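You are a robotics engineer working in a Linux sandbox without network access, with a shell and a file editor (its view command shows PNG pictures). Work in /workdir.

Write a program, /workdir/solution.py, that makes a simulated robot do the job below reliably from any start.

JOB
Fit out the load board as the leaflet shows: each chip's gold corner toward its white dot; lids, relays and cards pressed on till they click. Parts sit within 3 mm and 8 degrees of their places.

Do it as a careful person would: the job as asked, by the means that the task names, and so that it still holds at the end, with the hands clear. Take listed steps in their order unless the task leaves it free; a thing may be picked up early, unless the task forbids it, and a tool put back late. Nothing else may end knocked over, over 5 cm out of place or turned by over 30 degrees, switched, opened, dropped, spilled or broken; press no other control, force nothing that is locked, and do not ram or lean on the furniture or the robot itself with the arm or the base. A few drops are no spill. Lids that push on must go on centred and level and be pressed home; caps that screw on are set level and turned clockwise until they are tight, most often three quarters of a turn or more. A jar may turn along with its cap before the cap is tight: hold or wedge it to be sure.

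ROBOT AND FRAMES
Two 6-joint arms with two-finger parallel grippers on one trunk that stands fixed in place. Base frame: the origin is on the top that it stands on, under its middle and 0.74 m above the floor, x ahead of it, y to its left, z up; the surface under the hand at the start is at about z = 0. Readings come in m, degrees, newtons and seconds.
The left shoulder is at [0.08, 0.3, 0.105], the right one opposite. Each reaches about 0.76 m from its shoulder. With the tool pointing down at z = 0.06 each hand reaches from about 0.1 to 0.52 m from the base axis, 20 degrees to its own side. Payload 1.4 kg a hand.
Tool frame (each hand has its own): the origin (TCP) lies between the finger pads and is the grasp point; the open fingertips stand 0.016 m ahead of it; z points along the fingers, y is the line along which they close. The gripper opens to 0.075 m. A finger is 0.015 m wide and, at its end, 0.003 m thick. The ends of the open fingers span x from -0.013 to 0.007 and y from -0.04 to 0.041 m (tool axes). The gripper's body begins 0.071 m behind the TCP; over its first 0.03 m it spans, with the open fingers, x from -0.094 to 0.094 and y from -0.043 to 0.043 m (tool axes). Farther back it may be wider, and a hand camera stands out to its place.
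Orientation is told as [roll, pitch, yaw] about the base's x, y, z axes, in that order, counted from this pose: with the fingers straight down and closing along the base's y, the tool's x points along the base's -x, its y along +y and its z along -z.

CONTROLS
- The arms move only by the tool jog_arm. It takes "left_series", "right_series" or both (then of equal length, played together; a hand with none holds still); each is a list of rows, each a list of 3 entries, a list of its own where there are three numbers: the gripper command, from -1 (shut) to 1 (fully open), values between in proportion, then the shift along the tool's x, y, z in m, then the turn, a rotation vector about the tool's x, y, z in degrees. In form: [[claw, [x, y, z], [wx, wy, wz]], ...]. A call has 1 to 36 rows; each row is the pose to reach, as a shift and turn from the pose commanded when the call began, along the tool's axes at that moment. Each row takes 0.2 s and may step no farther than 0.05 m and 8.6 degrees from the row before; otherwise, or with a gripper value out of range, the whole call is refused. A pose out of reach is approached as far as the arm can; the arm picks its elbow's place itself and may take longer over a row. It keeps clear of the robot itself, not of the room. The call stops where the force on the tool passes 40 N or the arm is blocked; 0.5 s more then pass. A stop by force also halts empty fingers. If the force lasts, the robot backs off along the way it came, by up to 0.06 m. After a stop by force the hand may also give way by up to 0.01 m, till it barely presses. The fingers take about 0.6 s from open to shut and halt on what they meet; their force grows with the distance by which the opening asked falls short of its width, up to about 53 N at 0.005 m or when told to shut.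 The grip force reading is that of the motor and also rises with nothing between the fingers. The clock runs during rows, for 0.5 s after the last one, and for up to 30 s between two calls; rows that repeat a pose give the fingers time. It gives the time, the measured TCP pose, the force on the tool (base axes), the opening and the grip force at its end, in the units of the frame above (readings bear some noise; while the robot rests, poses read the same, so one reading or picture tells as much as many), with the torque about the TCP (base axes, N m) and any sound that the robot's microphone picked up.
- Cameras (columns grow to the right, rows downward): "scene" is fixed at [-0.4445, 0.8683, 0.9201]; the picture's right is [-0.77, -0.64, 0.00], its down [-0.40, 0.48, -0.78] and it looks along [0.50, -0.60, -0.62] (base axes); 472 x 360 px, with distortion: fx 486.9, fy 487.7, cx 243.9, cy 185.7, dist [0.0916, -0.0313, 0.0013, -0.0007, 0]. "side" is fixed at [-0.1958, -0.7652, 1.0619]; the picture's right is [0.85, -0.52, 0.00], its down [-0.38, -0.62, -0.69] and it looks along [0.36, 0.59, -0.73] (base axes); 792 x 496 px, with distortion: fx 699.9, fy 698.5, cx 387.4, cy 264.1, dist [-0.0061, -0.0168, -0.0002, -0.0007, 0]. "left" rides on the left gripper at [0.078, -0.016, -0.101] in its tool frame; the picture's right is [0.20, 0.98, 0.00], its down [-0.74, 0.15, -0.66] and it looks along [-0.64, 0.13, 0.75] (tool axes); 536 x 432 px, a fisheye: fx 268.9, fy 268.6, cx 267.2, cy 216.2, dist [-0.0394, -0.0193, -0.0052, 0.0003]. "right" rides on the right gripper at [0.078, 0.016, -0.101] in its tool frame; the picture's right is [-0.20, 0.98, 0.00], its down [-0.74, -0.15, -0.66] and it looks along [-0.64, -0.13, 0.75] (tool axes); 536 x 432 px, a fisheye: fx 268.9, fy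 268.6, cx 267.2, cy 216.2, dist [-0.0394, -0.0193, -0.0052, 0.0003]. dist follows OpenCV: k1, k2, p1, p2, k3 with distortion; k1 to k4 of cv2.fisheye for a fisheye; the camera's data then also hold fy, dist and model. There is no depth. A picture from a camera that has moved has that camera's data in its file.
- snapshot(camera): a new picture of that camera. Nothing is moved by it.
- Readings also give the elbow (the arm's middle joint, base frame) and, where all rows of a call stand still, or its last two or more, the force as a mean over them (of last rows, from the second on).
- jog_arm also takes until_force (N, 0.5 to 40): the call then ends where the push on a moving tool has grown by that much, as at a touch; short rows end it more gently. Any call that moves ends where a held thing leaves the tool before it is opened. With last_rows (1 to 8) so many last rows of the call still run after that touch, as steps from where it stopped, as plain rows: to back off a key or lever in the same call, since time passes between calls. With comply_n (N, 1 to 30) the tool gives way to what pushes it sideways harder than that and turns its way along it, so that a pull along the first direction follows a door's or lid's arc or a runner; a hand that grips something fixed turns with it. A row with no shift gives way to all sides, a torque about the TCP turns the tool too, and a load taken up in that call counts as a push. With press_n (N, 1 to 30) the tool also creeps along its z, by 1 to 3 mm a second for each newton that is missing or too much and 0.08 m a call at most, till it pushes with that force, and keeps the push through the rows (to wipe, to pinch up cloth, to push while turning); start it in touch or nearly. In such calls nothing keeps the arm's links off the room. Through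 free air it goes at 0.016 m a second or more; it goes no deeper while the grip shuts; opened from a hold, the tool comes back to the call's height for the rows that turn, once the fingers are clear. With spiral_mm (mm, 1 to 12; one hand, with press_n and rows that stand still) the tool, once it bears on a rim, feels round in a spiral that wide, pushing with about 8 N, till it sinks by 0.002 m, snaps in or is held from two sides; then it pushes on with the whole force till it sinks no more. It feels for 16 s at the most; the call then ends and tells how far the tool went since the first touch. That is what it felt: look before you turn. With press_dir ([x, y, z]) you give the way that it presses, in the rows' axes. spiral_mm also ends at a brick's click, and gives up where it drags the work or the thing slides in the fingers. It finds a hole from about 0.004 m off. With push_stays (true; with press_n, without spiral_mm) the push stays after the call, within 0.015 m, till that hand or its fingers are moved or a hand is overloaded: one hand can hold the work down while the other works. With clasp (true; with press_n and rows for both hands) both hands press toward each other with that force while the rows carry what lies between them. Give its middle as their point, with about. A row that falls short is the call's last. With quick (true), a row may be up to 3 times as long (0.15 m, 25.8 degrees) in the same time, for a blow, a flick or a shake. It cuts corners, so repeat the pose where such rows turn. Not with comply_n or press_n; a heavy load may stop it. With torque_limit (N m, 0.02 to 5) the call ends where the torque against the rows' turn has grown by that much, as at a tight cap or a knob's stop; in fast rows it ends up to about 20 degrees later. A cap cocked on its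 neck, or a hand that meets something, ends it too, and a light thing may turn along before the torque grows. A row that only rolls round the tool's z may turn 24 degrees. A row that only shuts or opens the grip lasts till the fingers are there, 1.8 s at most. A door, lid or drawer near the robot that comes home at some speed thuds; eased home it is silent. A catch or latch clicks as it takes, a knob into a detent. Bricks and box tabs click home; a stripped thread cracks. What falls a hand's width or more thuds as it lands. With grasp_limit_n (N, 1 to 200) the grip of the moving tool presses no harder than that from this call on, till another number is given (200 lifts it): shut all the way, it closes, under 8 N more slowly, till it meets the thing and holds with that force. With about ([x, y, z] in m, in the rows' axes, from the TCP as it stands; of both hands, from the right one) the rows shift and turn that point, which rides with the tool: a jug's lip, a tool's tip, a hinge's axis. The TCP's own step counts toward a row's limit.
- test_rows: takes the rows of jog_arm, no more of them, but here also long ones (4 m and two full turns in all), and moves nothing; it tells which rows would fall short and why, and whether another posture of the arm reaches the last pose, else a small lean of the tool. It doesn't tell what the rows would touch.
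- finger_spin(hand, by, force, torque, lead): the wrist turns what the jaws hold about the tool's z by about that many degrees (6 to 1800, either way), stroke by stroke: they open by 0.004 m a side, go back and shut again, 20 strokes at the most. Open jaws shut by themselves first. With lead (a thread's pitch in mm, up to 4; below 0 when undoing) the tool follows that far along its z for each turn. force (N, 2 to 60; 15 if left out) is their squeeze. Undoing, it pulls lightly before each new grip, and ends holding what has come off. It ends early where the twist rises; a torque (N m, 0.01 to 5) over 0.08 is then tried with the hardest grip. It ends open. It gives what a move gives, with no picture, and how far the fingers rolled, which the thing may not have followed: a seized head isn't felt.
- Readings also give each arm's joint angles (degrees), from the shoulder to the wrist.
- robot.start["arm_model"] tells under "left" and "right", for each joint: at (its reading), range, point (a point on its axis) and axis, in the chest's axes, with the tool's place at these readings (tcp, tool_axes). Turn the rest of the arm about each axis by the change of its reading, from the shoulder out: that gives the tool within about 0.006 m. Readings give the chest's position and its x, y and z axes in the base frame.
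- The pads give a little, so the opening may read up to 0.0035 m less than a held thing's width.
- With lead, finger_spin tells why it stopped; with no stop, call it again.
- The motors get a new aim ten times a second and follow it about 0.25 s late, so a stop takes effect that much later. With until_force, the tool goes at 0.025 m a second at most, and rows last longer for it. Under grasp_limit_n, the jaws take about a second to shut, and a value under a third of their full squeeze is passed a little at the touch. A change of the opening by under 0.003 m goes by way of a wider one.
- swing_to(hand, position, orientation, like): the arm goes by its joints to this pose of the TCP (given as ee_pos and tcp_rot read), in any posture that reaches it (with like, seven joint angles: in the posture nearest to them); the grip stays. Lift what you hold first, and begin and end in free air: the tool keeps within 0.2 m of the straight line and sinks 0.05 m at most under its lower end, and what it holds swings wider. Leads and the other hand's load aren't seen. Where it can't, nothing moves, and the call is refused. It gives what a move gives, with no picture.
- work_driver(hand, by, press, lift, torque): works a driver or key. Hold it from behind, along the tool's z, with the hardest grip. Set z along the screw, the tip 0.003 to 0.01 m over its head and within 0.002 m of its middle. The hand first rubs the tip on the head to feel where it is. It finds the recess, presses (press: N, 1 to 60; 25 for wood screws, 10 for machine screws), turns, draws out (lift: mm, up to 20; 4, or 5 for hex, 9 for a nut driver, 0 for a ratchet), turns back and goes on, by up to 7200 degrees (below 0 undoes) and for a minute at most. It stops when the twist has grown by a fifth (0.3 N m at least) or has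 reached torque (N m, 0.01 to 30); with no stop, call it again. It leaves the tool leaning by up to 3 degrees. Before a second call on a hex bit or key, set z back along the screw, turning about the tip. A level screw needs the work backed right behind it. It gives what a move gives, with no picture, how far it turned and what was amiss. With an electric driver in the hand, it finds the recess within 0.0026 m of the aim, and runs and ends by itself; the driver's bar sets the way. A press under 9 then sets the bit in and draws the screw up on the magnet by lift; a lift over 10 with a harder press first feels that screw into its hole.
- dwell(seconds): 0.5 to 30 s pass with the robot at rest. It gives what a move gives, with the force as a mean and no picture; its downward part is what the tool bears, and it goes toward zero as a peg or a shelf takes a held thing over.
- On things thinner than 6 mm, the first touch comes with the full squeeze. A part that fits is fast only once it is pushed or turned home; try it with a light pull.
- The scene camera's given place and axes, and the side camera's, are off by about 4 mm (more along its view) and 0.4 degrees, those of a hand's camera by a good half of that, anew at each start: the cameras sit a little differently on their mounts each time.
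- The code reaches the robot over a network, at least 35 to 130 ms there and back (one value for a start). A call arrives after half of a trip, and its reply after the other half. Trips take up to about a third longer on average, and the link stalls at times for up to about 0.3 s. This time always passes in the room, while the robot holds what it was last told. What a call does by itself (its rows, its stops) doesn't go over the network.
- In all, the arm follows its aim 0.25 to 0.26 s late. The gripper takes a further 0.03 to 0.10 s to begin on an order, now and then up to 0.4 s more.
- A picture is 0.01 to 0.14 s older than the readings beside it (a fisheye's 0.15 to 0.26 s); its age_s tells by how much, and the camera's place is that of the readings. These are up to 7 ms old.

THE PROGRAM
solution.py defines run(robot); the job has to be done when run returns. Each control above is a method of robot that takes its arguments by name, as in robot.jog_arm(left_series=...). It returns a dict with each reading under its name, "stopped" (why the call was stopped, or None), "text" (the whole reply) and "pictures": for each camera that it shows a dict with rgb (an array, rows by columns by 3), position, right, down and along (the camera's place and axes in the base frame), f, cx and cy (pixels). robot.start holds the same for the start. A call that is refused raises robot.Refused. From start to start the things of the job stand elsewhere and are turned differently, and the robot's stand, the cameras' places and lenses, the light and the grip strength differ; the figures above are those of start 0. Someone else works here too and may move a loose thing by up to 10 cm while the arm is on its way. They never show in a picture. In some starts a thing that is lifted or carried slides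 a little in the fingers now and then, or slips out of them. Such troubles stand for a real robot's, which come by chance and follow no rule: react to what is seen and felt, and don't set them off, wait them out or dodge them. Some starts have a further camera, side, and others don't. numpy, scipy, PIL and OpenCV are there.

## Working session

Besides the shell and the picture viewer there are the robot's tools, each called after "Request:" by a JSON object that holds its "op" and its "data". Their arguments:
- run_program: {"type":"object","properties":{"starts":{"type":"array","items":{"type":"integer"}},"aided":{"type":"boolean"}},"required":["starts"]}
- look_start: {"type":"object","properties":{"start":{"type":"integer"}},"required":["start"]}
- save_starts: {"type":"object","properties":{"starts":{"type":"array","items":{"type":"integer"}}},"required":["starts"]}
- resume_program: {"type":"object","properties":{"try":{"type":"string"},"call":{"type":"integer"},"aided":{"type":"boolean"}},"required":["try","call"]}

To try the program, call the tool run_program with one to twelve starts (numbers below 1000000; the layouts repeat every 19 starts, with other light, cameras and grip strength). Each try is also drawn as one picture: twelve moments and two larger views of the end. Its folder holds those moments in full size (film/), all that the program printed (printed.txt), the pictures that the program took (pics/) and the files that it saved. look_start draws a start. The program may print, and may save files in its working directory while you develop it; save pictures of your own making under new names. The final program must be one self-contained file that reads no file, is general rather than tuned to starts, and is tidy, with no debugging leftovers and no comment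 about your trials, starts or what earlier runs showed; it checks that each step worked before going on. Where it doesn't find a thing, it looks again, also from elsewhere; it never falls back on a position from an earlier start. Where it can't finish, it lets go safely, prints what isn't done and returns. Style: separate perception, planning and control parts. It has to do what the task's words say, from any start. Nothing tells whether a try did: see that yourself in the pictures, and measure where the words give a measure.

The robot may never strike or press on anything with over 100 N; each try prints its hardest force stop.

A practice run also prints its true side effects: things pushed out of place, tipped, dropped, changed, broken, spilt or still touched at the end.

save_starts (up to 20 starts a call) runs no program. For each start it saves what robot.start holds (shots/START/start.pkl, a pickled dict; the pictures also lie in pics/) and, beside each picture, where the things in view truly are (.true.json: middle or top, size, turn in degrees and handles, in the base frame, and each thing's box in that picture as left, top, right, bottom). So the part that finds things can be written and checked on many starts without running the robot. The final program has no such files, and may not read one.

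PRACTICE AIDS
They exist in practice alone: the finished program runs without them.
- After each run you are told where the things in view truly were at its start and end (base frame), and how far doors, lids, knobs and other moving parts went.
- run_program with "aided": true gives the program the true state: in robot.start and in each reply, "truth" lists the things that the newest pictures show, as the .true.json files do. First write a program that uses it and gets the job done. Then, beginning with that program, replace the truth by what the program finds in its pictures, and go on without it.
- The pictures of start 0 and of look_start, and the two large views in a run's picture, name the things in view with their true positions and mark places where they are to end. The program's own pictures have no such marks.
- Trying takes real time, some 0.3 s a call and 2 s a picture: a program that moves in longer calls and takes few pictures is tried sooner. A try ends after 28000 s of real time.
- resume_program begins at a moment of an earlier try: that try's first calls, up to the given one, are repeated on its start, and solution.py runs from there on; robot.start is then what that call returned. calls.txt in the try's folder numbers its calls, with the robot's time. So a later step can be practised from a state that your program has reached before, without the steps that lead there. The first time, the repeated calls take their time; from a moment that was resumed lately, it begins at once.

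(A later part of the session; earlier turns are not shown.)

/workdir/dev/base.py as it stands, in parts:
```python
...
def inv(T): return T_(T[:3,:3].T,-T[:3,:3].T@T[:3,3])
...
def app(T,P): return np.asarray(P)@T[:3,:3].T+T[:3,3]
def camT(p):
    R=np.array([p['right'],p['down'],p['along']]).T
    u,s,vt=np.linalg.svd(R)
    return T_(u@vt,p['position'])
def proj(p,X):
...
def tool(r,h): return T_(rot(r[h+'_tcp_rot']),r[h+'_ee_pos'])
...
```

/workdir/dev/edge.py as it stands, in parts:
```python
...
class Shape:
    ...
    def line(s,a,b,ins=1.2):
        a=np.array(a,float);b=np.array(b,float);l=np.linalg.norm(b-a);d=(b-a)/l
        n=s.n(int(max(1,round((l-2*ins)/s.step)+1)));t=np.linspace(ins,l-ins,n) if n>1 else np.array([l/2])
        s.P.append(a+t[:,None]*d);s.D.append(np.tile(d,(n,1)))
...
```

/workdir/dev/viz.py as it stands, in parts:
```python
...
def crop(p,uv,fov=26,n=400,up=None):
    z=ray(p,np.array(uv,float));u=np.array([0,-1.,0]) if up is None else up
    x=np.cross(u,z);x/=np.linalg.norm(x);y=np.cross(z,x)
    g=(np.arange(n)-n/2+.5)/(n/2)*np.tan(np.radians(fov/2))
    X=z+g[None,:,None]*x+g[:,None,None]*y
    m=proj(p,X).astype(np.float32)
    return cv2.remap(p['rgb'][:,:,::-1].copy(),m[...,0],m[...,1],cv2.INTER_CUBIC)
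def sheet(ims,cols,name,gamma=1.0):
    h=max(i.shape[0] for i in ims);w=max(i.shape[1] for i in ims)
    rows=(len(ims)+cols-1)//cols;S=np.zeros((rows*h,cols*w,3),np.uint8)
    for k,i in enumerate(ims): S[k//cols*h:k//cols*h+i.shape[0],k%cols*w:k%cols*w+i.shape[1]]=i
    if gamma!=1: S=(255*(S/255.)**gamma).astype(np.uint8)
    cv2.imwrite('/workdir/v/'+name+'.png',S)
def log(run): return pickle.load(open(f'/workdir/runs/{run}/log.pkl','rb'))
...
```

```bash
cd /workdir; cat dev/edge.py dev/b1.py; cat solution.py
```

```text
from viz import *
from scipy.ndimage import gaussian_filter1d
from scipy.spatial import cKDTree
from scipy.optimize import least_squares
class Shape:
    def __init__(s,counts=None):
        s.P=[];s.D=[];s.boxes=[];s.cyls=[];s.counts=[] if counts is None else counts;s.fixed=counts is not None;s.k=0;s.tags=[];s.tag='';s.ridge=[];s.rd=0;s.step=2.0
    def n(s,n):
        if s.fixed: n=s.counts[s.k]
        else: s.counts.append(n)
        s.k+=1;s.tags+=[s.tag]*n;s.ridge+=[s.rd]*n;return n
    def line(s,a,b,ins=1.2):
        a=np.array(a,float);b=np.array(b,float);l=np.linalg.norm(b-a);d=(b-a)/l
        n=s.n(int(max(1,round((l-2*ins)/s.step)+1)));t=np.linspace(ins,l-ins,n) if n>1 else np.array([l/2])
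        s.P.append(a+t[:,None]*d);s.D.append(np.tile(d,(n,1)))
    def poly(s,pts):
        for i in range(len(pts)): s.line(pts[i],pts[(i+1)%len(pts)])
    def rect(s,x,y,z,w,h): s.poly([(x-w/2,y-h/2,z),(x+w/2,y-h/2,z),(x+w/2,y+h/2,z),(x-w/2,y+h/2,z)])
    def circle(s,x,y,z,r):
        n=s.n(int(max(12,2*np.pi*r/s.step)));a=np.arange(n)*2*np.pi/n
        s.P.append(np.c_[x+r*np.cos(a),y+r*np.sin(a),np.full(n,z)]);s.D.append(np.c_[-np.sin(a),np.cos(a),0*a])
    def box(s,x,y,w,h,z0,z1,edges=True,bottom=True):
        s.boxes.append([[x-w/2,y-h/2,z0],[x+w/2,y+h/2,z1]])
        if edges:
            s.rect(x,y,z1,w,h)
            if bottom: s.rect(x,y,z0,w,h)
            for i in(-1,1):
                for j in(-1,1): s.line((x+i*w/2,y+j*h/2,z0),(x+i*w/2,y+j*h/2,z1))
    def done(s):
        s.P=np.vstack(s.P);s.D=np.vstack(s.D);s.boxes=np.array(s.boxes).reshape(-1,2,3);s.tags=np.array(s.tags);s.ridge=np.array(s.ridge);return s
def hidden(boxes,eye,P,eps=0.15):
    if not len(boxes): return np.zeros(len(P),bool)
    d=(P-eye)[:,None,:];d=np.where(abs(d)<1e-9,1e-9,d)
    a=(boxes[None,:,0]+eps-eye)/d;b=(boxes[None,:,1]-eps-eye)/d
    t0=np.minimum(a,b).max(2);t1=np.maximum(a,b).min(2)
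    return ((t0<t1)&(t0<1)&(t1>0)).any(1)
def mm(T): T=T.copy();T[:3,3]*=1000;return T
def step(T,x):  # perturb in object frame
    return T@T_(rv(x[3:6]),x[:3])
def prep(p,mask=None,gamma=1.0):
    im=p['rgb'].astype(np.float32)
    if gamma!=1: im=255*(im/255)**gamma
    p['im']=im;h,w=im.shape[:2];yy,xx=np.mgrid[:h,:w]
    ok=(xx>3)&(yy>3)&(xx<w-4)&(yy<h-4)
    if p['model']=='fisheye': ok&=np.hypot(xx-p['cx'],yy-p['cy'])<258
    if mask is not None: ok&=~mask
    p['ok']=ok;return p
def measure(p,S,T,R,thr=1.5,sig=0.8):
    """T object->camera. returns idx, uv, n, candidates (offset,strength)"""
    X=app(T,S.P);u=proj(p,X);t=proj(p,app(T,S.P+0.1*S.D))-u;l=np.linalg.norm(t,axis=1)
    t/=l[:,None]+1e-12;n=np.c_[-t[:,1],t[:,0]]
    h,w=p['ok'].shape;ui=np.round(u).astype(int)
    v=(ui[:,0]>0)&(ui[:,0]<w)&(ui[:,1]>0)&(ui[:,1]<h)&(X[:,2]>10)
    v[v]=p['ok'][ui[v,1],ui[v,0]]
    v&=~hidden(S.boxes,inv(T)[:3,3],S.P)&(l>0.03*p['f']/np.linalg.norm(X,axis=1))
    i=np.flatnonzero(v)
    if len(i)<3: return None
    u,t,n=u[i],t[i],n[i]
    # clearance to neighbouring parallel edges
    pa=cKDTree(u).query_pairs(6,output_type='ndarray');pa=np.vstack([pa,pa[:,::-1]]);a,b=pa.T;d=u[b]-u[a]
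    k=(abs((d*t[a]).sum(1))<2.5)&(abs((n[a]*n[b]).sum(1))>0.6)&(np.linalg.norm(np.cross(S.P[i[b]]-S.P[i[a]],S.D[i[a]]),axis=1)>1)
    clear=np.full(len(i),99.);np.minimum.at(clear,a[k],abs((d*n[a]).sum(1))[k])
    o=np.arange(-R-3,R+3.01,0.5)
    pr=0
    for k in(-1,0,1):
        m=(u[:,None]+n[:,None]*o[None,:,None]+k*t[:,None]).astype(np.float32)
        pr=pr+cv2.remap(p['im'],m[...,0],m[...,1],cv2.INTER_CUBIC)/3
    g=np.linalg.norm(gaussian_filter1d(pr,sig*2,axis=1,order=1)*2,axis=2)/np.sqrt(3)
    rd=S.ridge[i]>0
    if rd.any(): g[rd]=np.maximum(0,(gaussian_filter1d(pr[rd],2,axis=1)-gaussian_filter1d(pr[rd],4,axis=1)).mean(2))
    a,b,c=g[:,5:-7],g[:,6:-6],g[:,7:-5];pk=(b>a)&(b>=c)&(b>thr)
    off=o[6:-6]+0.25*(a-c)/np.minimum(a-2*b+c,-1e-9)
    st=np.where(pk,b,0);k=np.argsort(-st,1)[:,:3];st=np.take_along_axis(st,k,1);off=np.take_along_axis(off,k,1)
    off[st<0.3*st[:,:1]]=99;off[st==0]=99
    return dict(i=i,u=u,n=n,off=off,st=st,clear=clear)
def fit(p,S,T,sched=(12,8,5,3,2,2),minclear=2.5):
    for R in sched:
        M=measure(p,S,T,R)
        if M is None: return T,None
        P=S.P[M['i']];f=lambda x:np.einsum('ij,ij->i',proj(p,app(step(T,x),P))-M['u'],M['n'])
        J=np.stack([f(e)/e.sum() for e in np.diag([.01,.01,.01,1e-4,1e-4,1e-4])],1);x=np.zeros(6)
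        for sc in R*np.array([.6,.5,.4,.3,.25,.2]):
            r=M['off']-(J@x)[:,None];k=abs(r).argmin(1);r=r[np.arange(len(r)),k];st=M['st'][np.arange(len(r)),k]
            w=(abs(r)<50)/(1+(r/sc)**2)**2*st**2/(st**2+16)*(M['clear']>(minclear if R<4 else 0))
            H=J.T@(J*w[:,None])+np.diag([1e-3]*3+[10]*3);x=x+np.linalg.solve(H,J.T@(w*r))
        T=step(T,x)
    M['r']=r;M['w']=w;M['H']=H;M['pt']=M['u']+M['n']*M['off'][np.arange(len(r)),k][:,None]
    return T,M
def draw(p,S,T,M,z=3,box=None):
    im=cv2.resize(p['rgb'][:,:,::-1],None,fx=z,fy=z,interpolation=cv2.INTER_CUBIC);im=(255*(im/255.)**.7).astype(np.uint8)
    u=proj(p,app(T,S.P[M['i']]))
    for q,w,r in zip(u,M['w'],M['r']):
        cv2.circle(im,tuple(np.round((q+.5)*z*8-4).astype(int)),8,(0,255,0) if abs(r)<.6 else (0,0,255),-1,cv2.LINE_AA,3)
    if box:
        c=((u.min(0)+u.max(0))/2*z).astype(int);im=cv2.copyMakeBorder(im,box,box,box,box,0)[c[1]+box//2:c[1]+box//2+box,c[0]+box//2:c[0]+box//2+box]
    return im
def ba(obs,make,par,free,iters=3,sched=(3,2),verbose=True,minclear=3):
    """obs: list of [p,T]"""
    for it in range(iters):
        S=make(par,None);Ms=[]
        for o in obs:
            o[1],M=fit(o[0],S,o[1],sched,minclear);Ms.append(M)
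        Hs=np.eye(len(free))*1e-2;gs=np.zeros(len(free))
        Sd=[make({**par,k:par[k]+0.01},S.counts) for k in free]
        for o,M in zip(obs,Ms):
            if M is None: continue
            p,T=o;i=M['i'];f=lambda T,P:np.einsum('ij,ij->i',proj(p,app(T,P[i]))-M['pt'],M['n'])
            r=f(T,S.P);w=(abs(r)<3)*M['st'][:,0]**2/(M['st'][:,0]**2+16)*(M['clear']>minclear)/(1+(r/.6)**2)
            A=np.stack([(f(step(T,e),S.P)-r)/e.sum() for e in np.diag([.01,.01,.01,1e-4,1e-4,1e-4])],1)
            B=np.stack([(f(T,q.P)-r)/.01 for q in Sd],1)
            Bp=B-A@np.linalg.solve(A.T@(A*w[:,None])+1e-6*np.eye(6),A.T@(B*w[:,None]))
            Hs+=Bp.T@(Bp*w[:,None]);gs+=Bp.T@(w*r)
        d=-np.linalg.solve(Hs,gs)
        for k,x in zip(free,d): par[k]+=x
        rr=np.concatenate([M['r'][M['w']>0] for M in Ms if M]);
        if verbose: print('med',np.median(abs(rr)).round(3),'in',(abs(rr)<.6).mean().round(2))
    sd=0.3*np.sqrt(np.diag(np.linalg.inv(Hs)))
    print(', '.join(f'{k}={par[k]:.2f}±{s:.2f}' for k,s in zip(free,sd)))
    return Ms
def gripmask(logs,h):
    ims=[e['pic']['rgb'].astype(np.float32) for e in logs if e['cam']==h and e['g']==1.0]
    m=np.max([i.max(2) for i in ims],0)<95
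    m=cv2.morphologyEx(m.astype(np.uint8),cv2.MORPH_OPEN,np.ones((3,3)))
    return cv2.dilate(m,np.ones((9,9)))>0
from edge import *
np.set_printoptions(precision=2,suppress=True,linewidth=160)
par=dict(pw=125,pl=250,fw=131,fl=260,fz=-2,fb=-10,sx=-26,sy=44,pad=22,ow=46,ol=60,dx=-54.5,dy=25,dr=3.5,kx=40,k1=19,k2=57,kw=19,kl=24,kh=8,kiw=9,kil=15,jx=0,jy=108,jw=12,jl=68,jh=10,jiw=3,jil=57)
def make(q,c):
    g=type('o',(),q);S=Shape(c);S.step=2.5
    S.tag='pcb';S.rect(0,0,0,g.pw,g.pl);S.box(0,0,g.pw,g.pl,g.fz,0,edges=False)
    S.tag='frame';S.box(0,0,g.fw,g.fl,g.fb,g.fz)
    for s in(-1,1):
        S.tag='pad';S.rect(g.sx,s*g.sy,0,g.pad,g.pad);S.tag='dot';S.circle(g.dx,s*g.sy+g.dy,0,g.dr)
        S.tag='out';S.rd=1;S.rect(g.sx,s*g.sy,0,g.ow,g.ol);S.rd=0
        for k in(g.k1,g.k2):
            S.tag='k';S.box(g.kx,s*k,g.kw,g.kl,0,g.kh);S.tag='ki';S.rect(g.kx,s*k,g.kh,g.kiw,g.kil)
        S.tag='j';S.box(g.jx,s*g.jy,g.jl,g.jw,0,g.jh);S.tag='ji';S.rect(g.jx,s*g.jy,g.jh,g.jil,g.jiw)
    return S.done()
def blobinit(p,T):
    # coarse: search camera rotation aligning green + gold
    im=p['im'];R,G,B=im[...,0],im[...,1],im[...,2]
    green=cv2.GaussianBlur(((G>1.15*R)&(G>1.08*B)).astype(np.float32),(0,0),1.5);gold=cv2.GaussianBlur(((R>1.4*B)&(G>1.3*B)).astype(np.float32),(0,0),2)
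    gx,gy=np.meshgrid(np.arange(-75,76,3.),np.arange(-140,141,3.));P=np.c_[gx.ravel(),gy.ravel(),0*gx.ravel()]
    pad=(abs(P[:,0]+26)<11)&(abs(abs(P[:,1])-44)<11)
    blk=((abs(P[:,0]-40)<10)&((abs(abs(P[:,1])-19)<12)|(abs(abs(P[:,1])-57)<12)))|((abs(P[:,0])<34)&(abs(abs(P[:,1])-108)<6))
    ins=(abs(P[:,0])<62.5)&(abs(P[:,1])<125)&~pad&~blk
    def cost(x):
        u=proj(p,app(T_(rv(np.radians(x[:3])),x[3:]*3)@T,P)).astype(np.float32)[None]
        s=lambda a:cv2.remap(a,u[...,0],u[...,1],cv2.INTER_LINEAR)[0]
        return -(s(green)*np.where(ins,1,-2)).sum()-5*(s(gold)*pad).sum()+1*(x[3:]**2).sum()
    from scipy.optimize import minimize
    x=np.zeros(6)
    for _ in range(2): x=minimize(cost,x,method='Nelder-Mead',options=dict(initial_simplex=x+np.vstack([np.zeros(6),np.eye(6)*2]),xatol=.05,fatol=.5)).x
    return T_(rv(np.radians(x[:3])),x[3:]*3)@T
if __name__=='__main__':
  obs=[];E=[]
  for run,by in(('004_start0',60),('004_start11',-40)):
    L=log(run);mk={h:gripmask(L,h) for h in('left','right')}
    for e in L:
        if e['tag']!='board': continue
        p=prep(e['pic'],mk[e['h']]);T=blobinit(p,inv(mm(camT(p)))@T_(p=[288,by,10]))
        T,M=fit(p,make(par,None),T,(6,4,3));obs.append([p,T]);E.append((run,e))
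  free=[k for k in par if k not in('pl',)]
  Ms=ba(obs,make,par,free,6)
  S=make(par,None)
  sheet([draw(o[0],S,o[1],M,2)[:560] for o,M in list(zip(obs,Ms))[::4]],2,'a')
  for (run,e),o,M in zip(E,obs,Ms):
    B=mm(camT(o[0]))@o[1];print(run,e['h'],B[:3,3],np.degrees(logR(B[:3,:3])),(abs(M['r'])<.6).mean().round(2))
  pickle.dump((par,obs,E),open('b1.pkl','wb'))
import sys; sys.path.insert(0,'/workdir/dev')
from mot import *
def run(robot):
    log=[];t0=time.time()
    A={h:Arm(robot,h,log) for h in('left','right')}
    tr=robot.start['truth']
    CAM={h:inv(tool(robot.start,h))@camT(robot.start['pictures'][h]) for h in A}
    def park(h): A[h].swing(fkq(h,[35 if h=='left' else -35,0,100,70,0,0]))
    def go(h,T,tag,cam=None):
        if not ok(h,T): print('no',tag,ik(h,T));return False
        try: A[h].swing(T)
        except robot.Refused as e: print(tag,e);return False
        A[h].rows([T]);A[h].snap(tag,cam);return True
    for h in A: park(h)
    for h in A:
        a=A[h];sg=1 if h=='left' else -1
        a.swing(fkq(h,[0,-10,100,25,0,0]))
        for g in(1,0.5,0,-0.5,-0.95):
            a.rows([a.cmd]*3,g=g);a.snap('grip')
        a.rows([a.cmd]*3,g=1);park(h)
    if abs(tr[0]['centre'][0]-0.338)<1e-4:
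        go('right',T_(Rz(75)@Ry(-50)@R0,[0.25,-0.06,0.14]),'x')
        for yaw in(0,-90,-45,40):
            go('left',T_(Rz(yaw)@R0,[0.25,0.12,0.075]),'gripper','right');log[-1]['r']=dict(A['left'].r,pictures=None)
        park('left');park('right')
        for y,z,p in((0.15,0.17,-50),(0.0,0.17,-50),(0.15,0.10,-40),(0.02,0.10,-40)):
            go('left',T_(Ry(p)@R0,[0.47+z*0.25,y,z+0.03]),'leaflet')
        park('left')
    if abs(tr[0]['centre'][0]-0.338)<1e-4 or abs(tr[0]['centre'][0]-0.417)<1e-4 or abs(tr[0]['centre'][0]-0.285)<1e-4:
      chips=[t for t in tr if 'set-up' in t['name']]
      for t in tr+[dict(name='pins',centre=list(np.array(chips[0]['centre'])+[-0.03,0.23+0.044,0]))]:
        P=np.array(t['centre']);h='left' if P[1]>0 else 'right';n=0
        y0=np.degrees(np.arctan2(P[1]-(0.3 if h=='left' else -0.3),P[0]-0.06))
        for dy in(0,35,-35,70,-70):
            T=T_(Rz(y0+dy)@Ry(-42)@R0,np.r_[P[:2],0.072]+Rz(y0+dy)@[0.01,0,0])
            if not ok(h,T) or T[0,3]>0.46 or n>=2 or T[0,3]<0.14: continue
            C=T@CAM[h]
            if np.hypot(C[0,3]-0.06,abs(C[1,3])-0.3)<0.17: continue
            U=T.copy();U[2,3]+=0.04
            try: A[h].swing(U)
            except robot.Refused: continue
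            A[h].line(T,hold=1);A[h].snap(t['name']);log[-1]['P']=P;A[h].line(U);n+=1
        if n: park(h)
    pickle.dump(log,open('log.pkl','wb'));print('T1',time.time()-t0,len(log))
```

```bash
cd /workdir/dev; cat p1.py p2.py b6.py b5.py; cat > t.py <<'E'
from viz import *
L=log('006_start0')
for i,e in enumerate(L): print(i,e['tag'],e['h'],e['cam'],e['g'])
sheet([e['pic']['rgb'][:,:,::-1] for e in L if e['tag'] in('gripper','leaflet')],4,'a',0.8)
E
python t.py | tr '\n' ';'
```

```text
from b6 import *
xs=run('base wide',A1,s1,False,base,[20,20,20,1,1])
BY={0:70,1:-30,7:76,11:-30,13:-80,18:-30}
def ccam(s,e):
    h=e['cam'];y=xs[2*list(DATA).index(s)+(h=='right')];o=dict(h=h,r=e['r'],dir=np.zeros(6));o['q'],o['f']=feats(o)
    return ex(base(o)@y[17:])@mm(fkq(h,o['q']+A1(o)@y[6:17]))@inv(mm(fkq(h,o['q'])))@mm(camT(e['pic']))@ex(y[:6]*rad)
ALL=[]
for r,s in [('004_start0',0),('004_start11',11)]+[(f'005_start{s}',s) for s in DATA]:
    L=log(r);mk={h:gripmask(L,h) for h in('left','right')}
    o=DATA[s][0];B=ccam(s,dict(cam=o['h'],r=o['r'],pic=dict(position=o['C'][:3,3]/1000,right=o['C'][:3,0],down=o['C'][:3,1],along=o['C'][:3,2])))@o['T']
    for e in L:
        if e['g']!=1: continue
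        C=T_(p=[290,BY[s],14.5])@inv(B)@ccam(s,e)
        ALL.append(dict(s=s,h=e['cam'],pic=e['pic'],C=C,mask=mk[e['cam']],truth=e['truth'],tag=e['tag'],r=e['r']))
pickle.dump(ALL,open('all.pkl','wb'))
from edge import *
import sys
np.set_printoptions(precision=2,suppress=True,linewidth=170,floatmode='fixed')
ALL=pickle.load(open('all.pkl','rb'))
def O(q): return type('o',(),q)
def block(q,c):
    g=O(q);S=Shape(c);S.step=1.5;S.box(0,0,g.l,g.w,0,g.h);S.box(0,0,g.b,g.b,g.h,g.bh)
    for s in(-1,1): S.circle(s*g.hx,0,g.h,g.hr)
    return S.done()
def lid(q,c):
    g=O(q);S=Shape(c);S.step=1.5;S.box(0,0,g.l,g.w,0,g.h);S.circle(0,0,g.h,g.r)
    for s in(-1,1): S.circle(s*g.hx,0,g.h,g.hr)
    return S.done()
def nest(q,c):
    g=O(q);S=Shape(c);S.step=1.5;L,W=g.l/2,g.w/2;S.box(0,0,g.l,g.w,0,g.f,edges=False);S.rect(0,0,0,g.l,g.w);S.rect(0,0,g.f,g.win,g.win)
    for s in(-1,1):
        S.circle(s*g.hx,0,g.h,g.hr);S.box(s*(L+g.p)/2,0,L-g.p,g.w,0,g.h,edges=False)
        o=[(L,W),(g.c,W),(g.c,g.p),(g.p,g.p),(g.p,-g.p),(g.c,-g.p),(g.c,-W),(L,-W)]
        S.poly([(s*x,y,g.h) for x,y in o])
        for k in range(1,6): S.line((s*o[k][0],o[k][1],g.f),(s*o[k+1][0],o[k+1][1],g.f))
        S.line((-g.c,s*W,g.f),(g.c,s*W,g.f))
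        for t in(-1,1):
            S.box(s*(g.c+g.p)/2,t*(g.p+W)/2,g.p-g.c+.5,W-g.p,0,g.h,edges=False);S.line((s*L,t*W,0),(s*L,t*W,g.h))
            for y in(W,g.p): S.line((s*g.c,t*y,g.f),(s*g.c,t*y,g.h))
    return S.done()
def chip(q,c):
    g=O(q);S=Shape(c);S.step=1.5;S.box(0,0,g.l,g.l,0,g.h);S.rect(g.lx,g.ly,g.h,g.lw,g.lh)
    S.poly([(-g.t0,-g.t0,g.h),(g.t1,-g.t0,g.h),(-g.t0,g.t1,g.h)])
    return S.done()
def relay(q,c):
    g=O(q);S=Shape(c);S.step=1.5;S.box(0,0,g.l,g.w,g.z,g.h);S.box(0,0,g.pl,g.pw,0,g.z)
    return S.done()
def card(q,c):
    g=O(q);S=Shape(c);S.step=1.5;S.box(0,0,g.hw,g.l,g.hz,g.h);S.box(0,0,g.t,g.pl,0,g.hz)
    for s in(-1,1):
        for t in(-1,1): S.box(s*(g.t/2+g.ct/2),t*g.cy,g.ct,g.cw,g.cz-g.ch/2,g.cz+g.ch/2)
    return S.done()
P=dict(block=(block,'contact block',dict(l=56,w=42,h=8,b=19,bh=16,hx=21,hr=2.8),17),
 lid=(lid,'socket lid',dict(l=56,w=42,h=9,r=9,hx=21,hr=2.8),9),
 nest=(nest,'chip nest',dict(l=56,w=42,h=13,f=6,win=21,p=14,c=10,hx=21,hr=2.8),13),
 chip=(chip,'set-up chip',dict(l=27,h=5,lx=2,ly=5,lw=19,lh=9,t0=12.5,t1=-1),5),
 relay=(relay,'relay',dict(l=21,w=16,h=30,z=7,pl=14,pw=8),30),
 card=(card,'card',dict(l=56,pl=54,h=47,hz=37,hw=12,t=2,ct=1.5,cy=12,cw=12,ch=12,cz=22),47))
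def gather(name,S,H,dmax,n):
    out=[]
    for e in ALL:
        for t in e['truth']:
            if name not in t['name'] or t['tilt'] not in(0,82): continue
            c=np.array(t['centre'])*1000;X=app(inv(e['C']),c);u=proj(e['pic'],X).astype(int);d=np.linalg.norm(X)
            r=int(269*25/d)
            if d>dmax or X[2]<0 or np.hypot(*(u-[267,216]))>258-r or not r<u[1]<300 or e['mask'][u[1]-r:u[1]+r,u[0]-r:u[0]+r].mean()>.05: continue
            out.append((d,e,t,c))
    out.sort(key=lambda x:x[0]);obs=[];seen=set()
    for d,e,t,c in out:
        key=(e['s'],tuple(c),tuple((e['C'][:3,3]/15).round()))
        if key in seen: continue
        seen.add(key);p=prep(dict(e['pic']),e['mask']);best=None
        Rs=[Rz(t['yaw'])] if t['tilt']==0 else [Rz(y)@Ry(82) for y in range(0,360,15)]
        for R in Rs:
            T=inv(e['C'])@T_(R,c-R@[0,0,H/2]);T,M=fit(p,S,T,(6,4,3) if len(Rs)>1 else (8,5,3,2))
            if M is None: continue
            W=e['C']@T;sc=(abs(M['r'])<.7).mean()-(np.degrees(np.linalg.norm(logR(W[:3,:3]@R.T)))>12)
            if best is None or sc>best[0]: best=(sc,T)
        if best and best[0]>0.45: obs.append([p,best[1],e,t])
        if len(obs)>=n: break
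    return obs
if __name__=='__main__':
  for k in sys.argv[1:]:
    mk,name,par,H=P[k];obs=gather(name,mk(par,None),H,230,30);o2=[o[:2] for o in obs]
    Ms=ba(o2,mk,par,[x for x in par if x!='l'],7,(3,2),False);S=mk(par,None)
    W=np.array([np.r_[app(o[2]['C']@a[1],[0,0,H/2])-np.array(o[3]['centre'])*1000,np.degrees((o[2]['C']@a[1])[:2,2])] for o,a in zip(obs,o2)])
    print(k,len(obs),np.median(W,0),W.std(0),np.mean([(abs(M['r'])<.6).mean() for M in Ms]))
    sheet([draw(a[0],S,a[1],M,3,400) for a,M in list(zip(o2,Ms))[:24:3]],4,'m_'+k)
from b5 import *
def piv(o,idx):
    p=o['F'][:3,3];w=o['tw'][3:][:,idx];return np.vstack([np.cross(p,w.T).T,w])
def toolrot(o): return Ad(o['F'])[:,3:]*rad[3]
A1=lambda o:np.c_[I,I[:,1:5]*o['f'],I[:,:1]*o['dir'][0]];s1=[3]*10+[.3]
if __name__=='__main__':
  run('piv',A1,s1,True,lambda o:piv(o,[0,1,4,5]),[3]*4)
  run('piv+base',A1,s1,True,lambda o:np.c_[piv(o,[0,1,4,5]),base(o)],[3]*4+bs)
  xs=run('base wide',A1,s1,True,base,[20,20,20,1,1]);print(xs[:,6:])
  def links(o):
    q=o['q'];R=Rz(q[0]);phi=q[1]+q[2]+q[3]-180
    v=[R@[1,0,0],R@[0,1,0],R@Ry(q[1])@[0,0,1],R@Ry(q[1]+q[2]-13.76)@[0,0,1],R@Ry(phi)@[0,0,1],R@Ry(phi)@[1,0,0]]
    return np.vstack([np.array(v).T,np.zeros((3,6))])
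  run('links',A1,s1,True,lambda o:np.c_[base(o),links(o)],[20,20,20,1,1]+[3]*6)
from b4 import *
for s in DATA:
    al=pickle.load(open(f'cal{s}.pkl','rb'));prev=None;k=0;dirs={}
    for o in al:
        h=o['h'];qc=ik(h,o['cmd'])
        if prev is None or prev[0]!=h: d=np.zeros(6);k=0
        elif np.allclose(prev[1],qc):
            T=o['cmd'].copy();T[:3,3]+=[[0,0,.012],[0,0,-.012],[.012,0,0],[-.012,0,0],[0,.012,0],[0,-.012,0]][k];k+=1
            q2=ik(h,T);dd=qc-q2 if q2 is not None else np.zeros(6);d=np.clip(d+np.clip(dd/.5,-2,2),-1,1)
        else: d=np.clip((qc-prev[1])/.5,-1,1);k=0
        prev=(h,qc);dirs[o['r']['time']]=d
    for o in DATA[s]: o['dir']=dirs[o['r']['time']];o['lag']=ik(o['h'],o['cmd'])-o['q']
base=lambda o:Ad(T_(p=[60,300 if o['h']=='left' else -300,0]))[:,:5]*rad[:5]
bs=[3,3,3,.5,.5]
if __name__=='__main__':
  run('bl',lambda o:np.c_[I,I[:,1:5]*o['f'],I*o['dir']],[3]*10+[.3]*6,True,base,bs)
  run('bl nobase',lambda o:np.c_[I,I[:,1:5]*o['f'],I*o['dir']],[3]*10+[.3]*6,False)
  gain=lambda o:I*(o['q']-[0,10,100,65,0,0])/57.3
  run('bl gain',lambda o:np.c_[I,I[:,1:5]*o['f'],I*o['dir'],gain(o)],[3]*10+[.3]*6+[1]*6,False,base,bs)
  O=sum(DATA.values(),[]);D=np.array([o['dir'] for o in O]);Lg=np.array([o['lag'] for o in O])
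  for j in range(6): print(j,'lag +',Lg[D[:,j]>.9,j].mean().round(2),Lg[D[:,j]>.9,j].std().round(2),'-',Lg[D[:,j]<-.9,j].mean().round(2),Lg[D[:,j]<-.9,j].std().round(2))
  par=pickle.load(open('b1.pkl','rb'))[0]
  for k in par: par[k]*=0.998
  par['fb']=-14;S=make(par,None);out=[]
  for s in range(19):
    p=prep(start(s)['pictures']['side']);c=[t for t in truth(s) if 'set-up' in t['name']][0]['centre'];C=mm(camT(p))
    T,M=fit(p,S,blobinit(p,inv(C)@T_(p=[c[0]*1000-10,c[1]*1000+230,14])),(3,2,2,2),1.5);B=C@T
    print(s,B[:3,3],np.degrees(logR(B[:3,:3])),(abs(M['r'])<.6).mean().round(2),B[:2,3]-np.array(c[:2])*1000)
0 grip left left 1;1 grip left left 0.5;2 grip left left 0;3 grip left left -0.5;4 grip left left -0.95;5 grip right right 1;6 grip right right 0.5;7 grip right right 0;8 grip right right -0.5;9 grip right right -0.95;10 x right right 1;11 gripper left right 1;12 gripper left right 1;13 gripper left right 1;14 gripper left right 1;15 leaflet left left 1;16 leaflet left left 1;17 leaflet left left 1;18 leaflet left left 1;19 contact block left left 1;20 contact block left left 1;21 set-up chip right right 1;22 set-up chip right right 1;23 heat sink left left 1;24 heat sink left left 1;25 contact block left left 1;26 contact block left left 1;27 chip nest left left 1;28 chip nest left left 1;29 set-up chip right right 1;30 set-up chip right right 1;31 socket lid left left 1;32 socket lid left left 1;33 orange relay left left 1;34 orange relay left left 1;35 white relay right right 1;36 white relay right right 1;37 yellow plug-in card left left 1;38 yellow plug-in card left left 1;39 pins left left 1;40 pins left left 1;
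```

View /workdir/v/a.png

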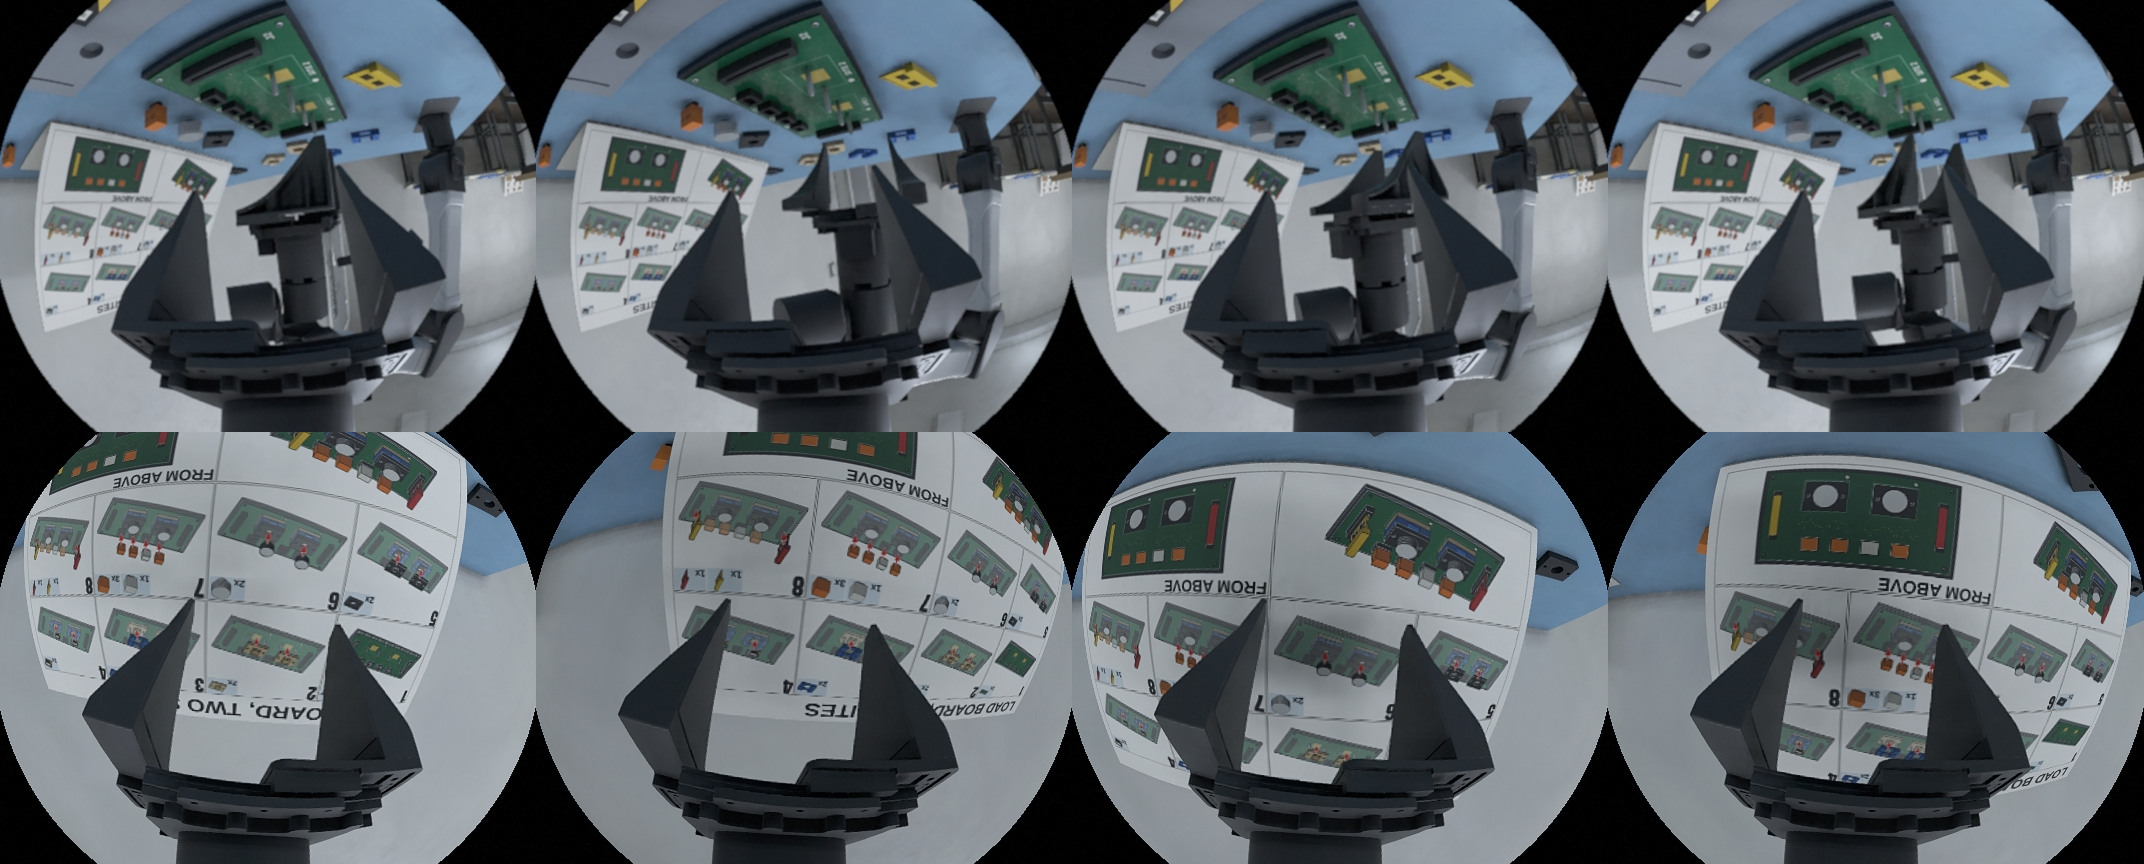

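```bash
cd /workdir/dev; cat > t.py <<'E'
from viz import *
L=log('006_start0')
ims=[]
for e in L:
    if e['tag']=='gripper':
        p=e['pic'];C=camT(p);up=C[:3,:3].T@np.array([0,0,1.])
        u=proj(p,app(inv(C),app(tool(e['r'],'left'),[0,0,-0.07])))
        ims.append(crop(p,u,75,640,-up))
sheet(ims,2,'a',0.6)
ims=[]
for s in (1,17):
  for e in log(f'006_start{s}'):
    if 'P' in e:
        p=e['pic'];C=camT(p);up=C[:3,:3].T@np.array([0,0,1.])
        X=app(inv(C),e['P']);u=proj(p,X)
        im=crop(p,u,np.degrees(2*np.arctan(.05/np.linalg.norm(X))),320,-up);cv2.putText(im,e['tag'][:14],(3,14),0,.5,(255,255,255));ims.append(im)
print(len(ims));sheet(ims,7,'b',0.7)
E
python t.py
```

```text
48
```

View /workdir/v/a.png

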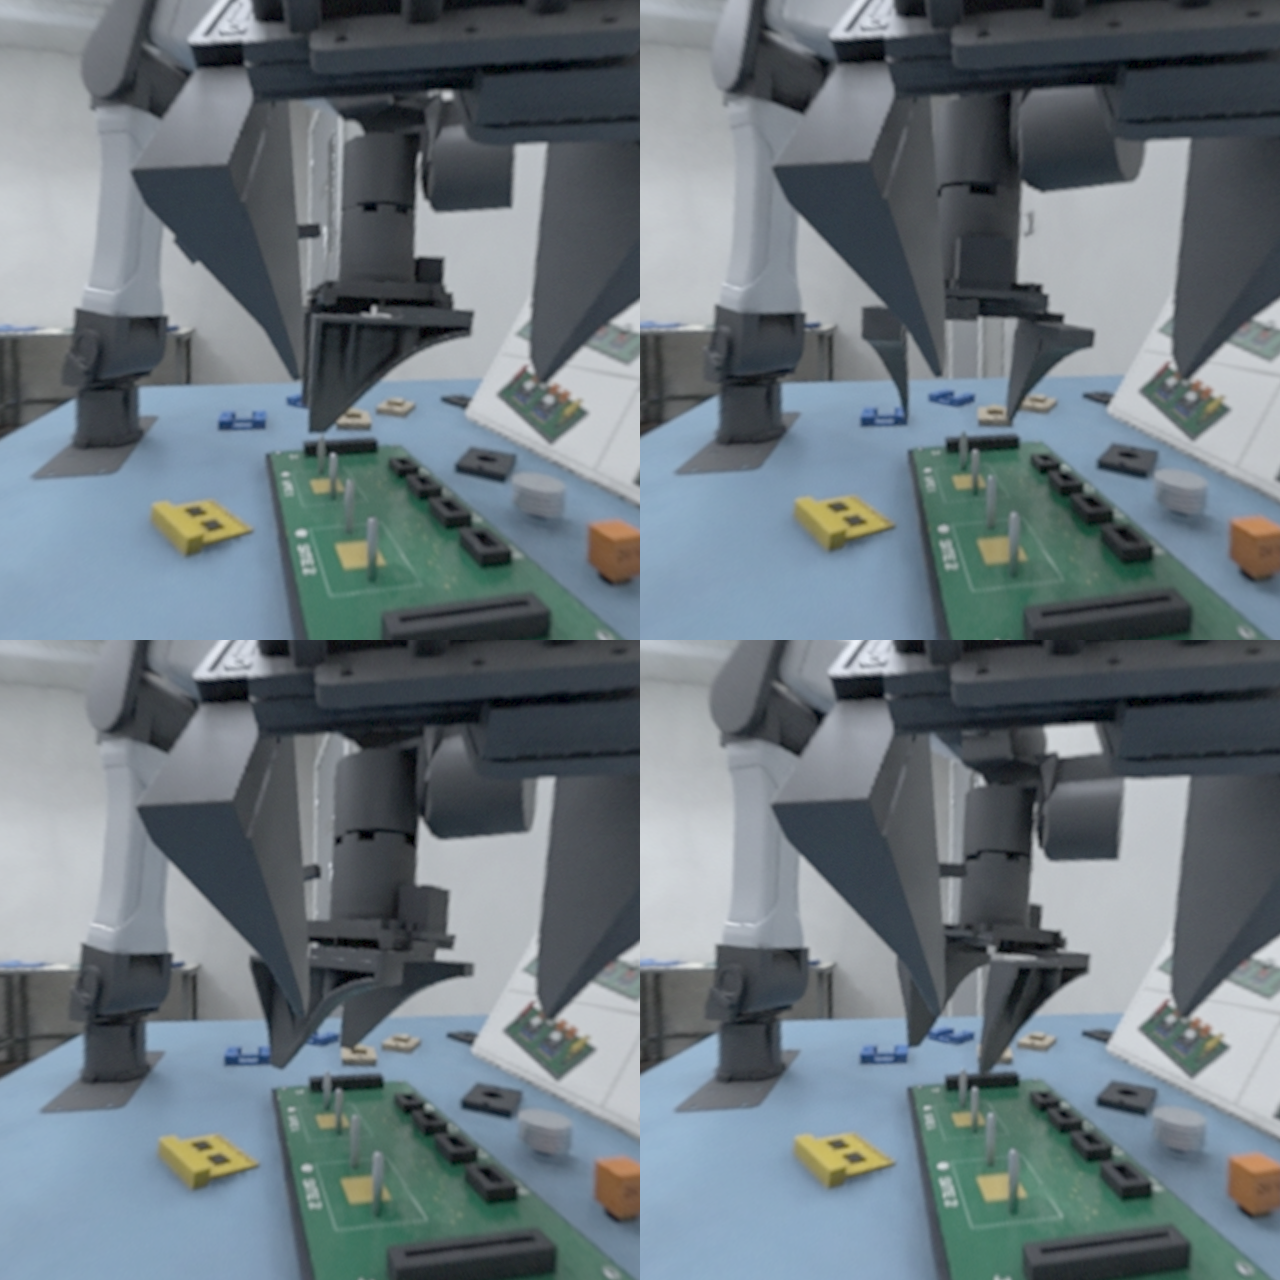

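View /workdir/v/b.png

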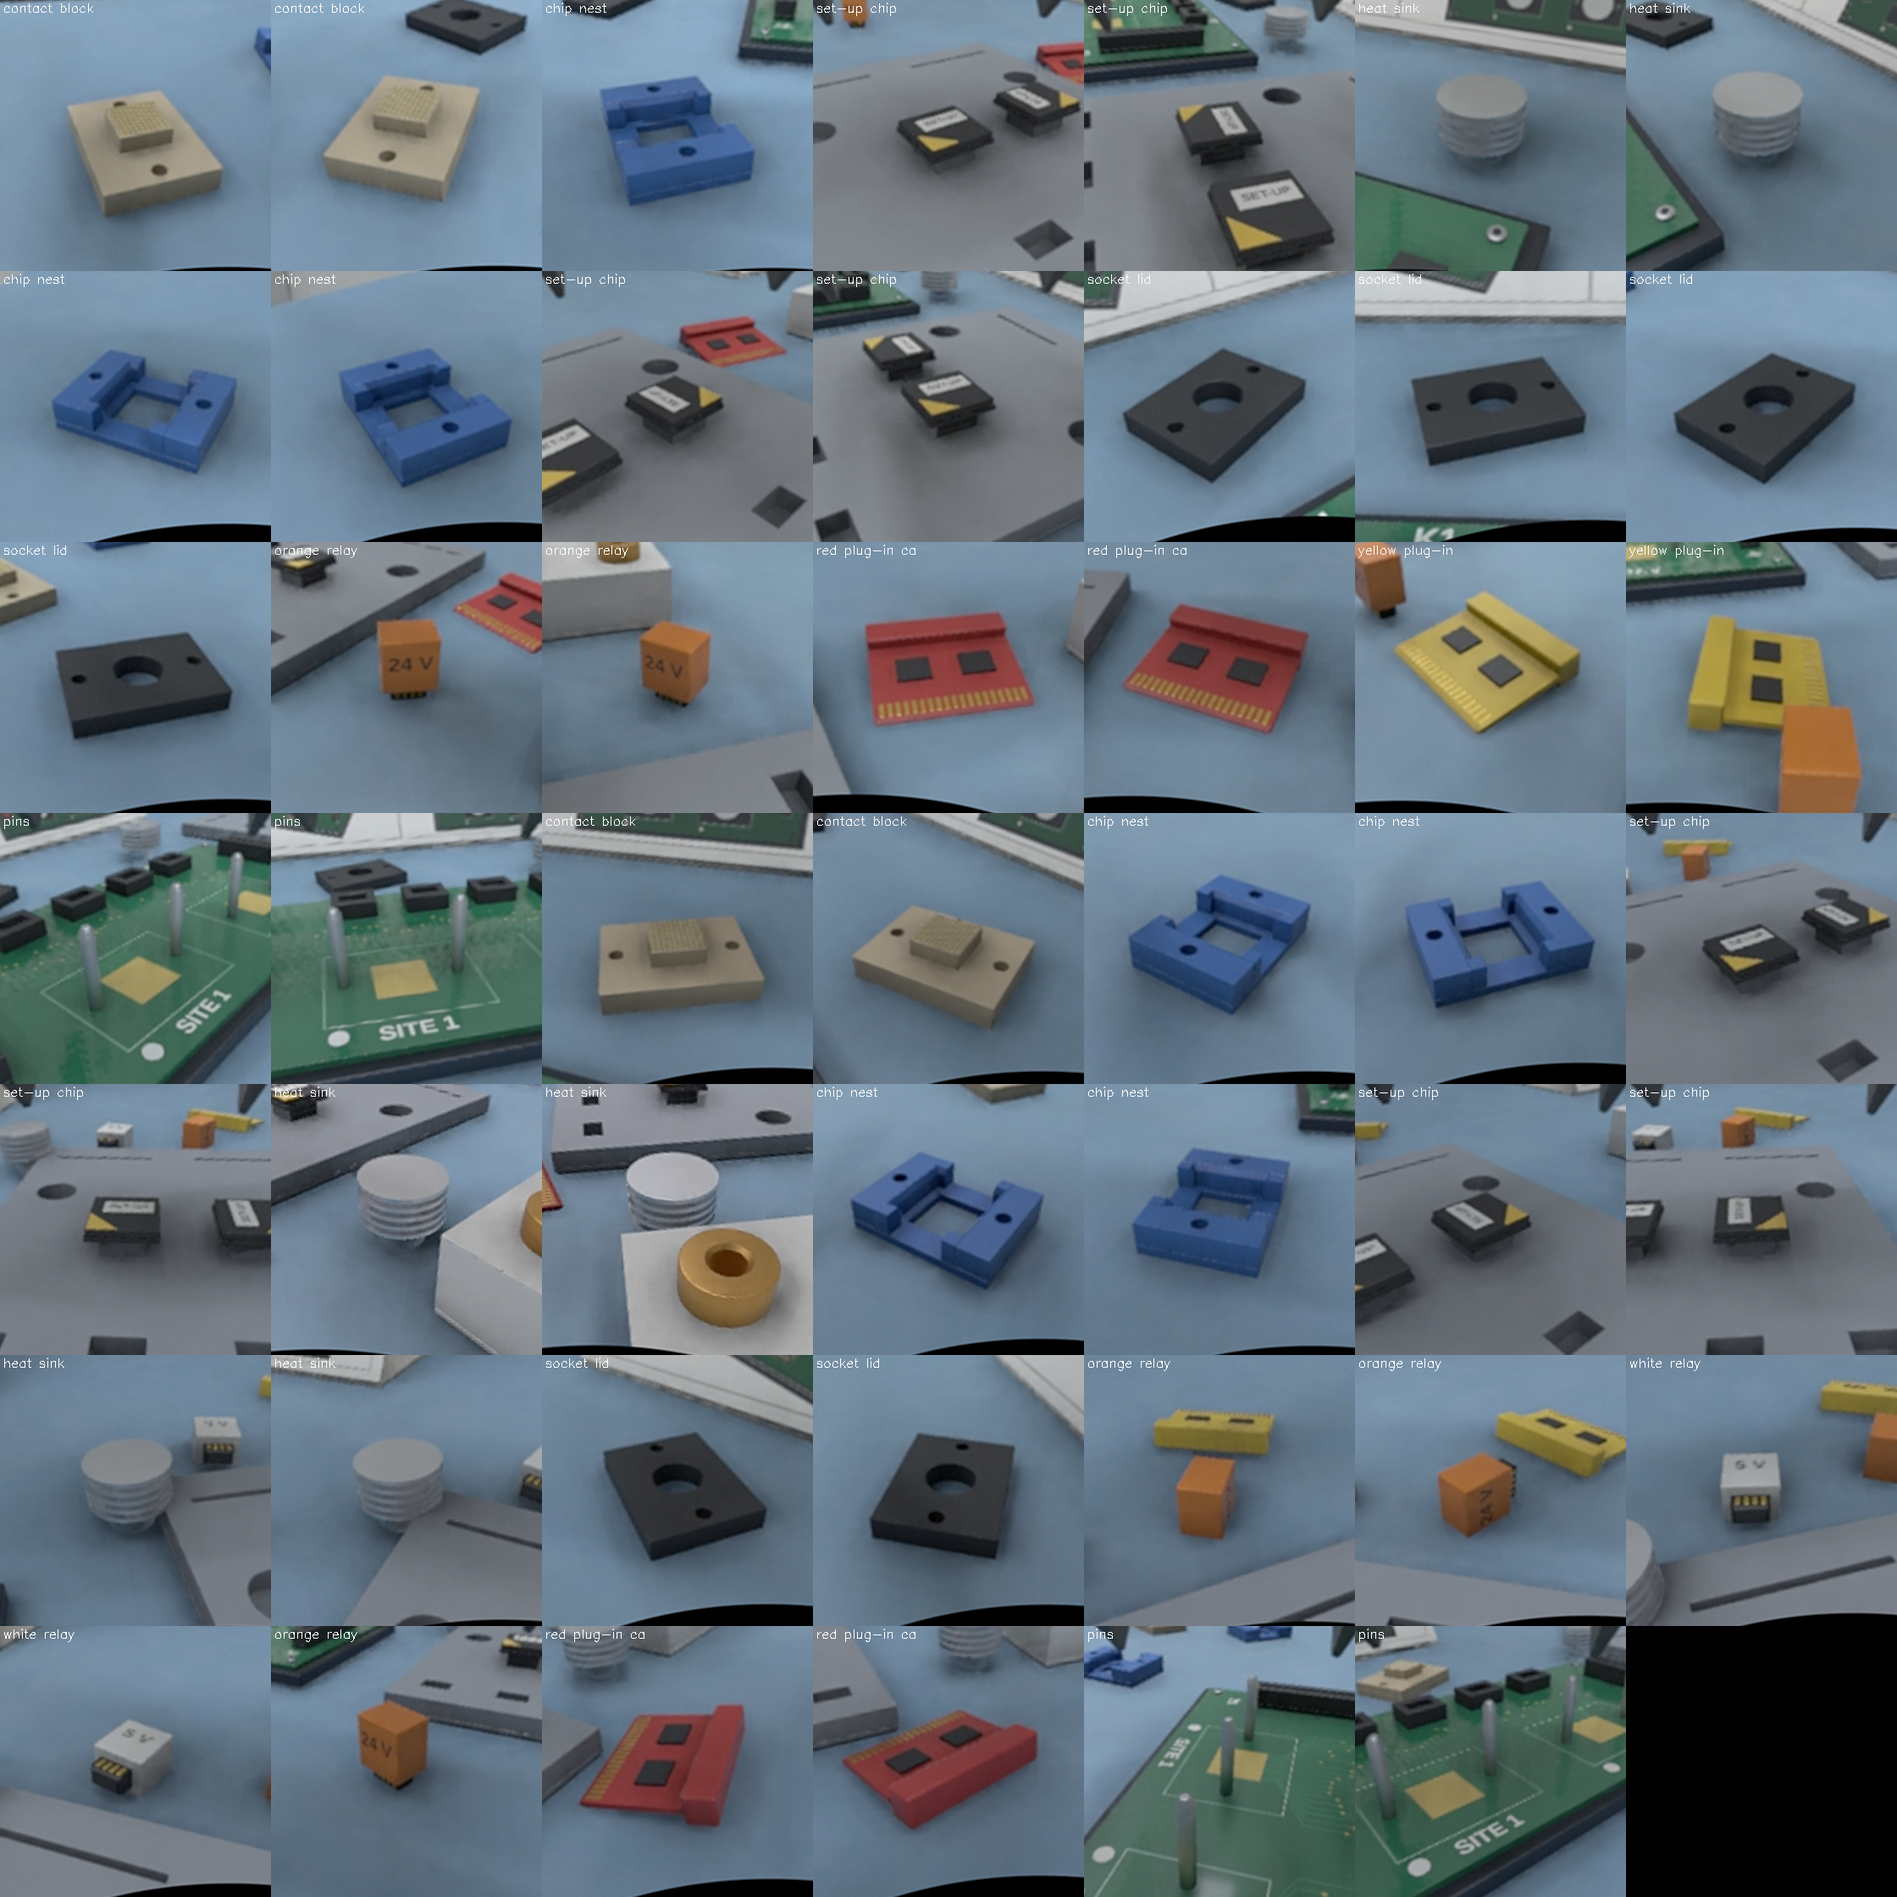

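```bash
cd /workdir/dev; cat > t.py <<'E'
from viz import *
L=log('006_start1')
ims=[]
for k in (0,4,5,8):
    e=L[k];im=cv2.resize(e['pic']['rgb'][140:400,60:480,::-1],None,fx=2.4,fy=2.4,interpolation=cv2.INTER_CUBIC)
    for u in range(60,480,20): cv2.line(im,(int((u-60+.5)*2.4),0),(int((u-60+.5)*2.4),8),(0,0,255));cv2.putText(im,str(u),(int((u-60)*2.4)-10,20),0,.35,(0,0,160))
    for v in range(140,400,20): cv2.line(im,(0,int((v-140+.5)*2.4)),(8,int((v-140+.5)*2.4)),(0,0,255));cv2.putText(im,str(v),(10,int((v-140)*2.4)+4),0,.35,(0,0,160))
    ims.append(im);print(e['h'],e['r'][e['h']+'_width'])
sheet(ims,2,'a',0.55)
E
python t.py
```

```text
left 0.0753
left 0.0022
right 0.075
right 0.019
```

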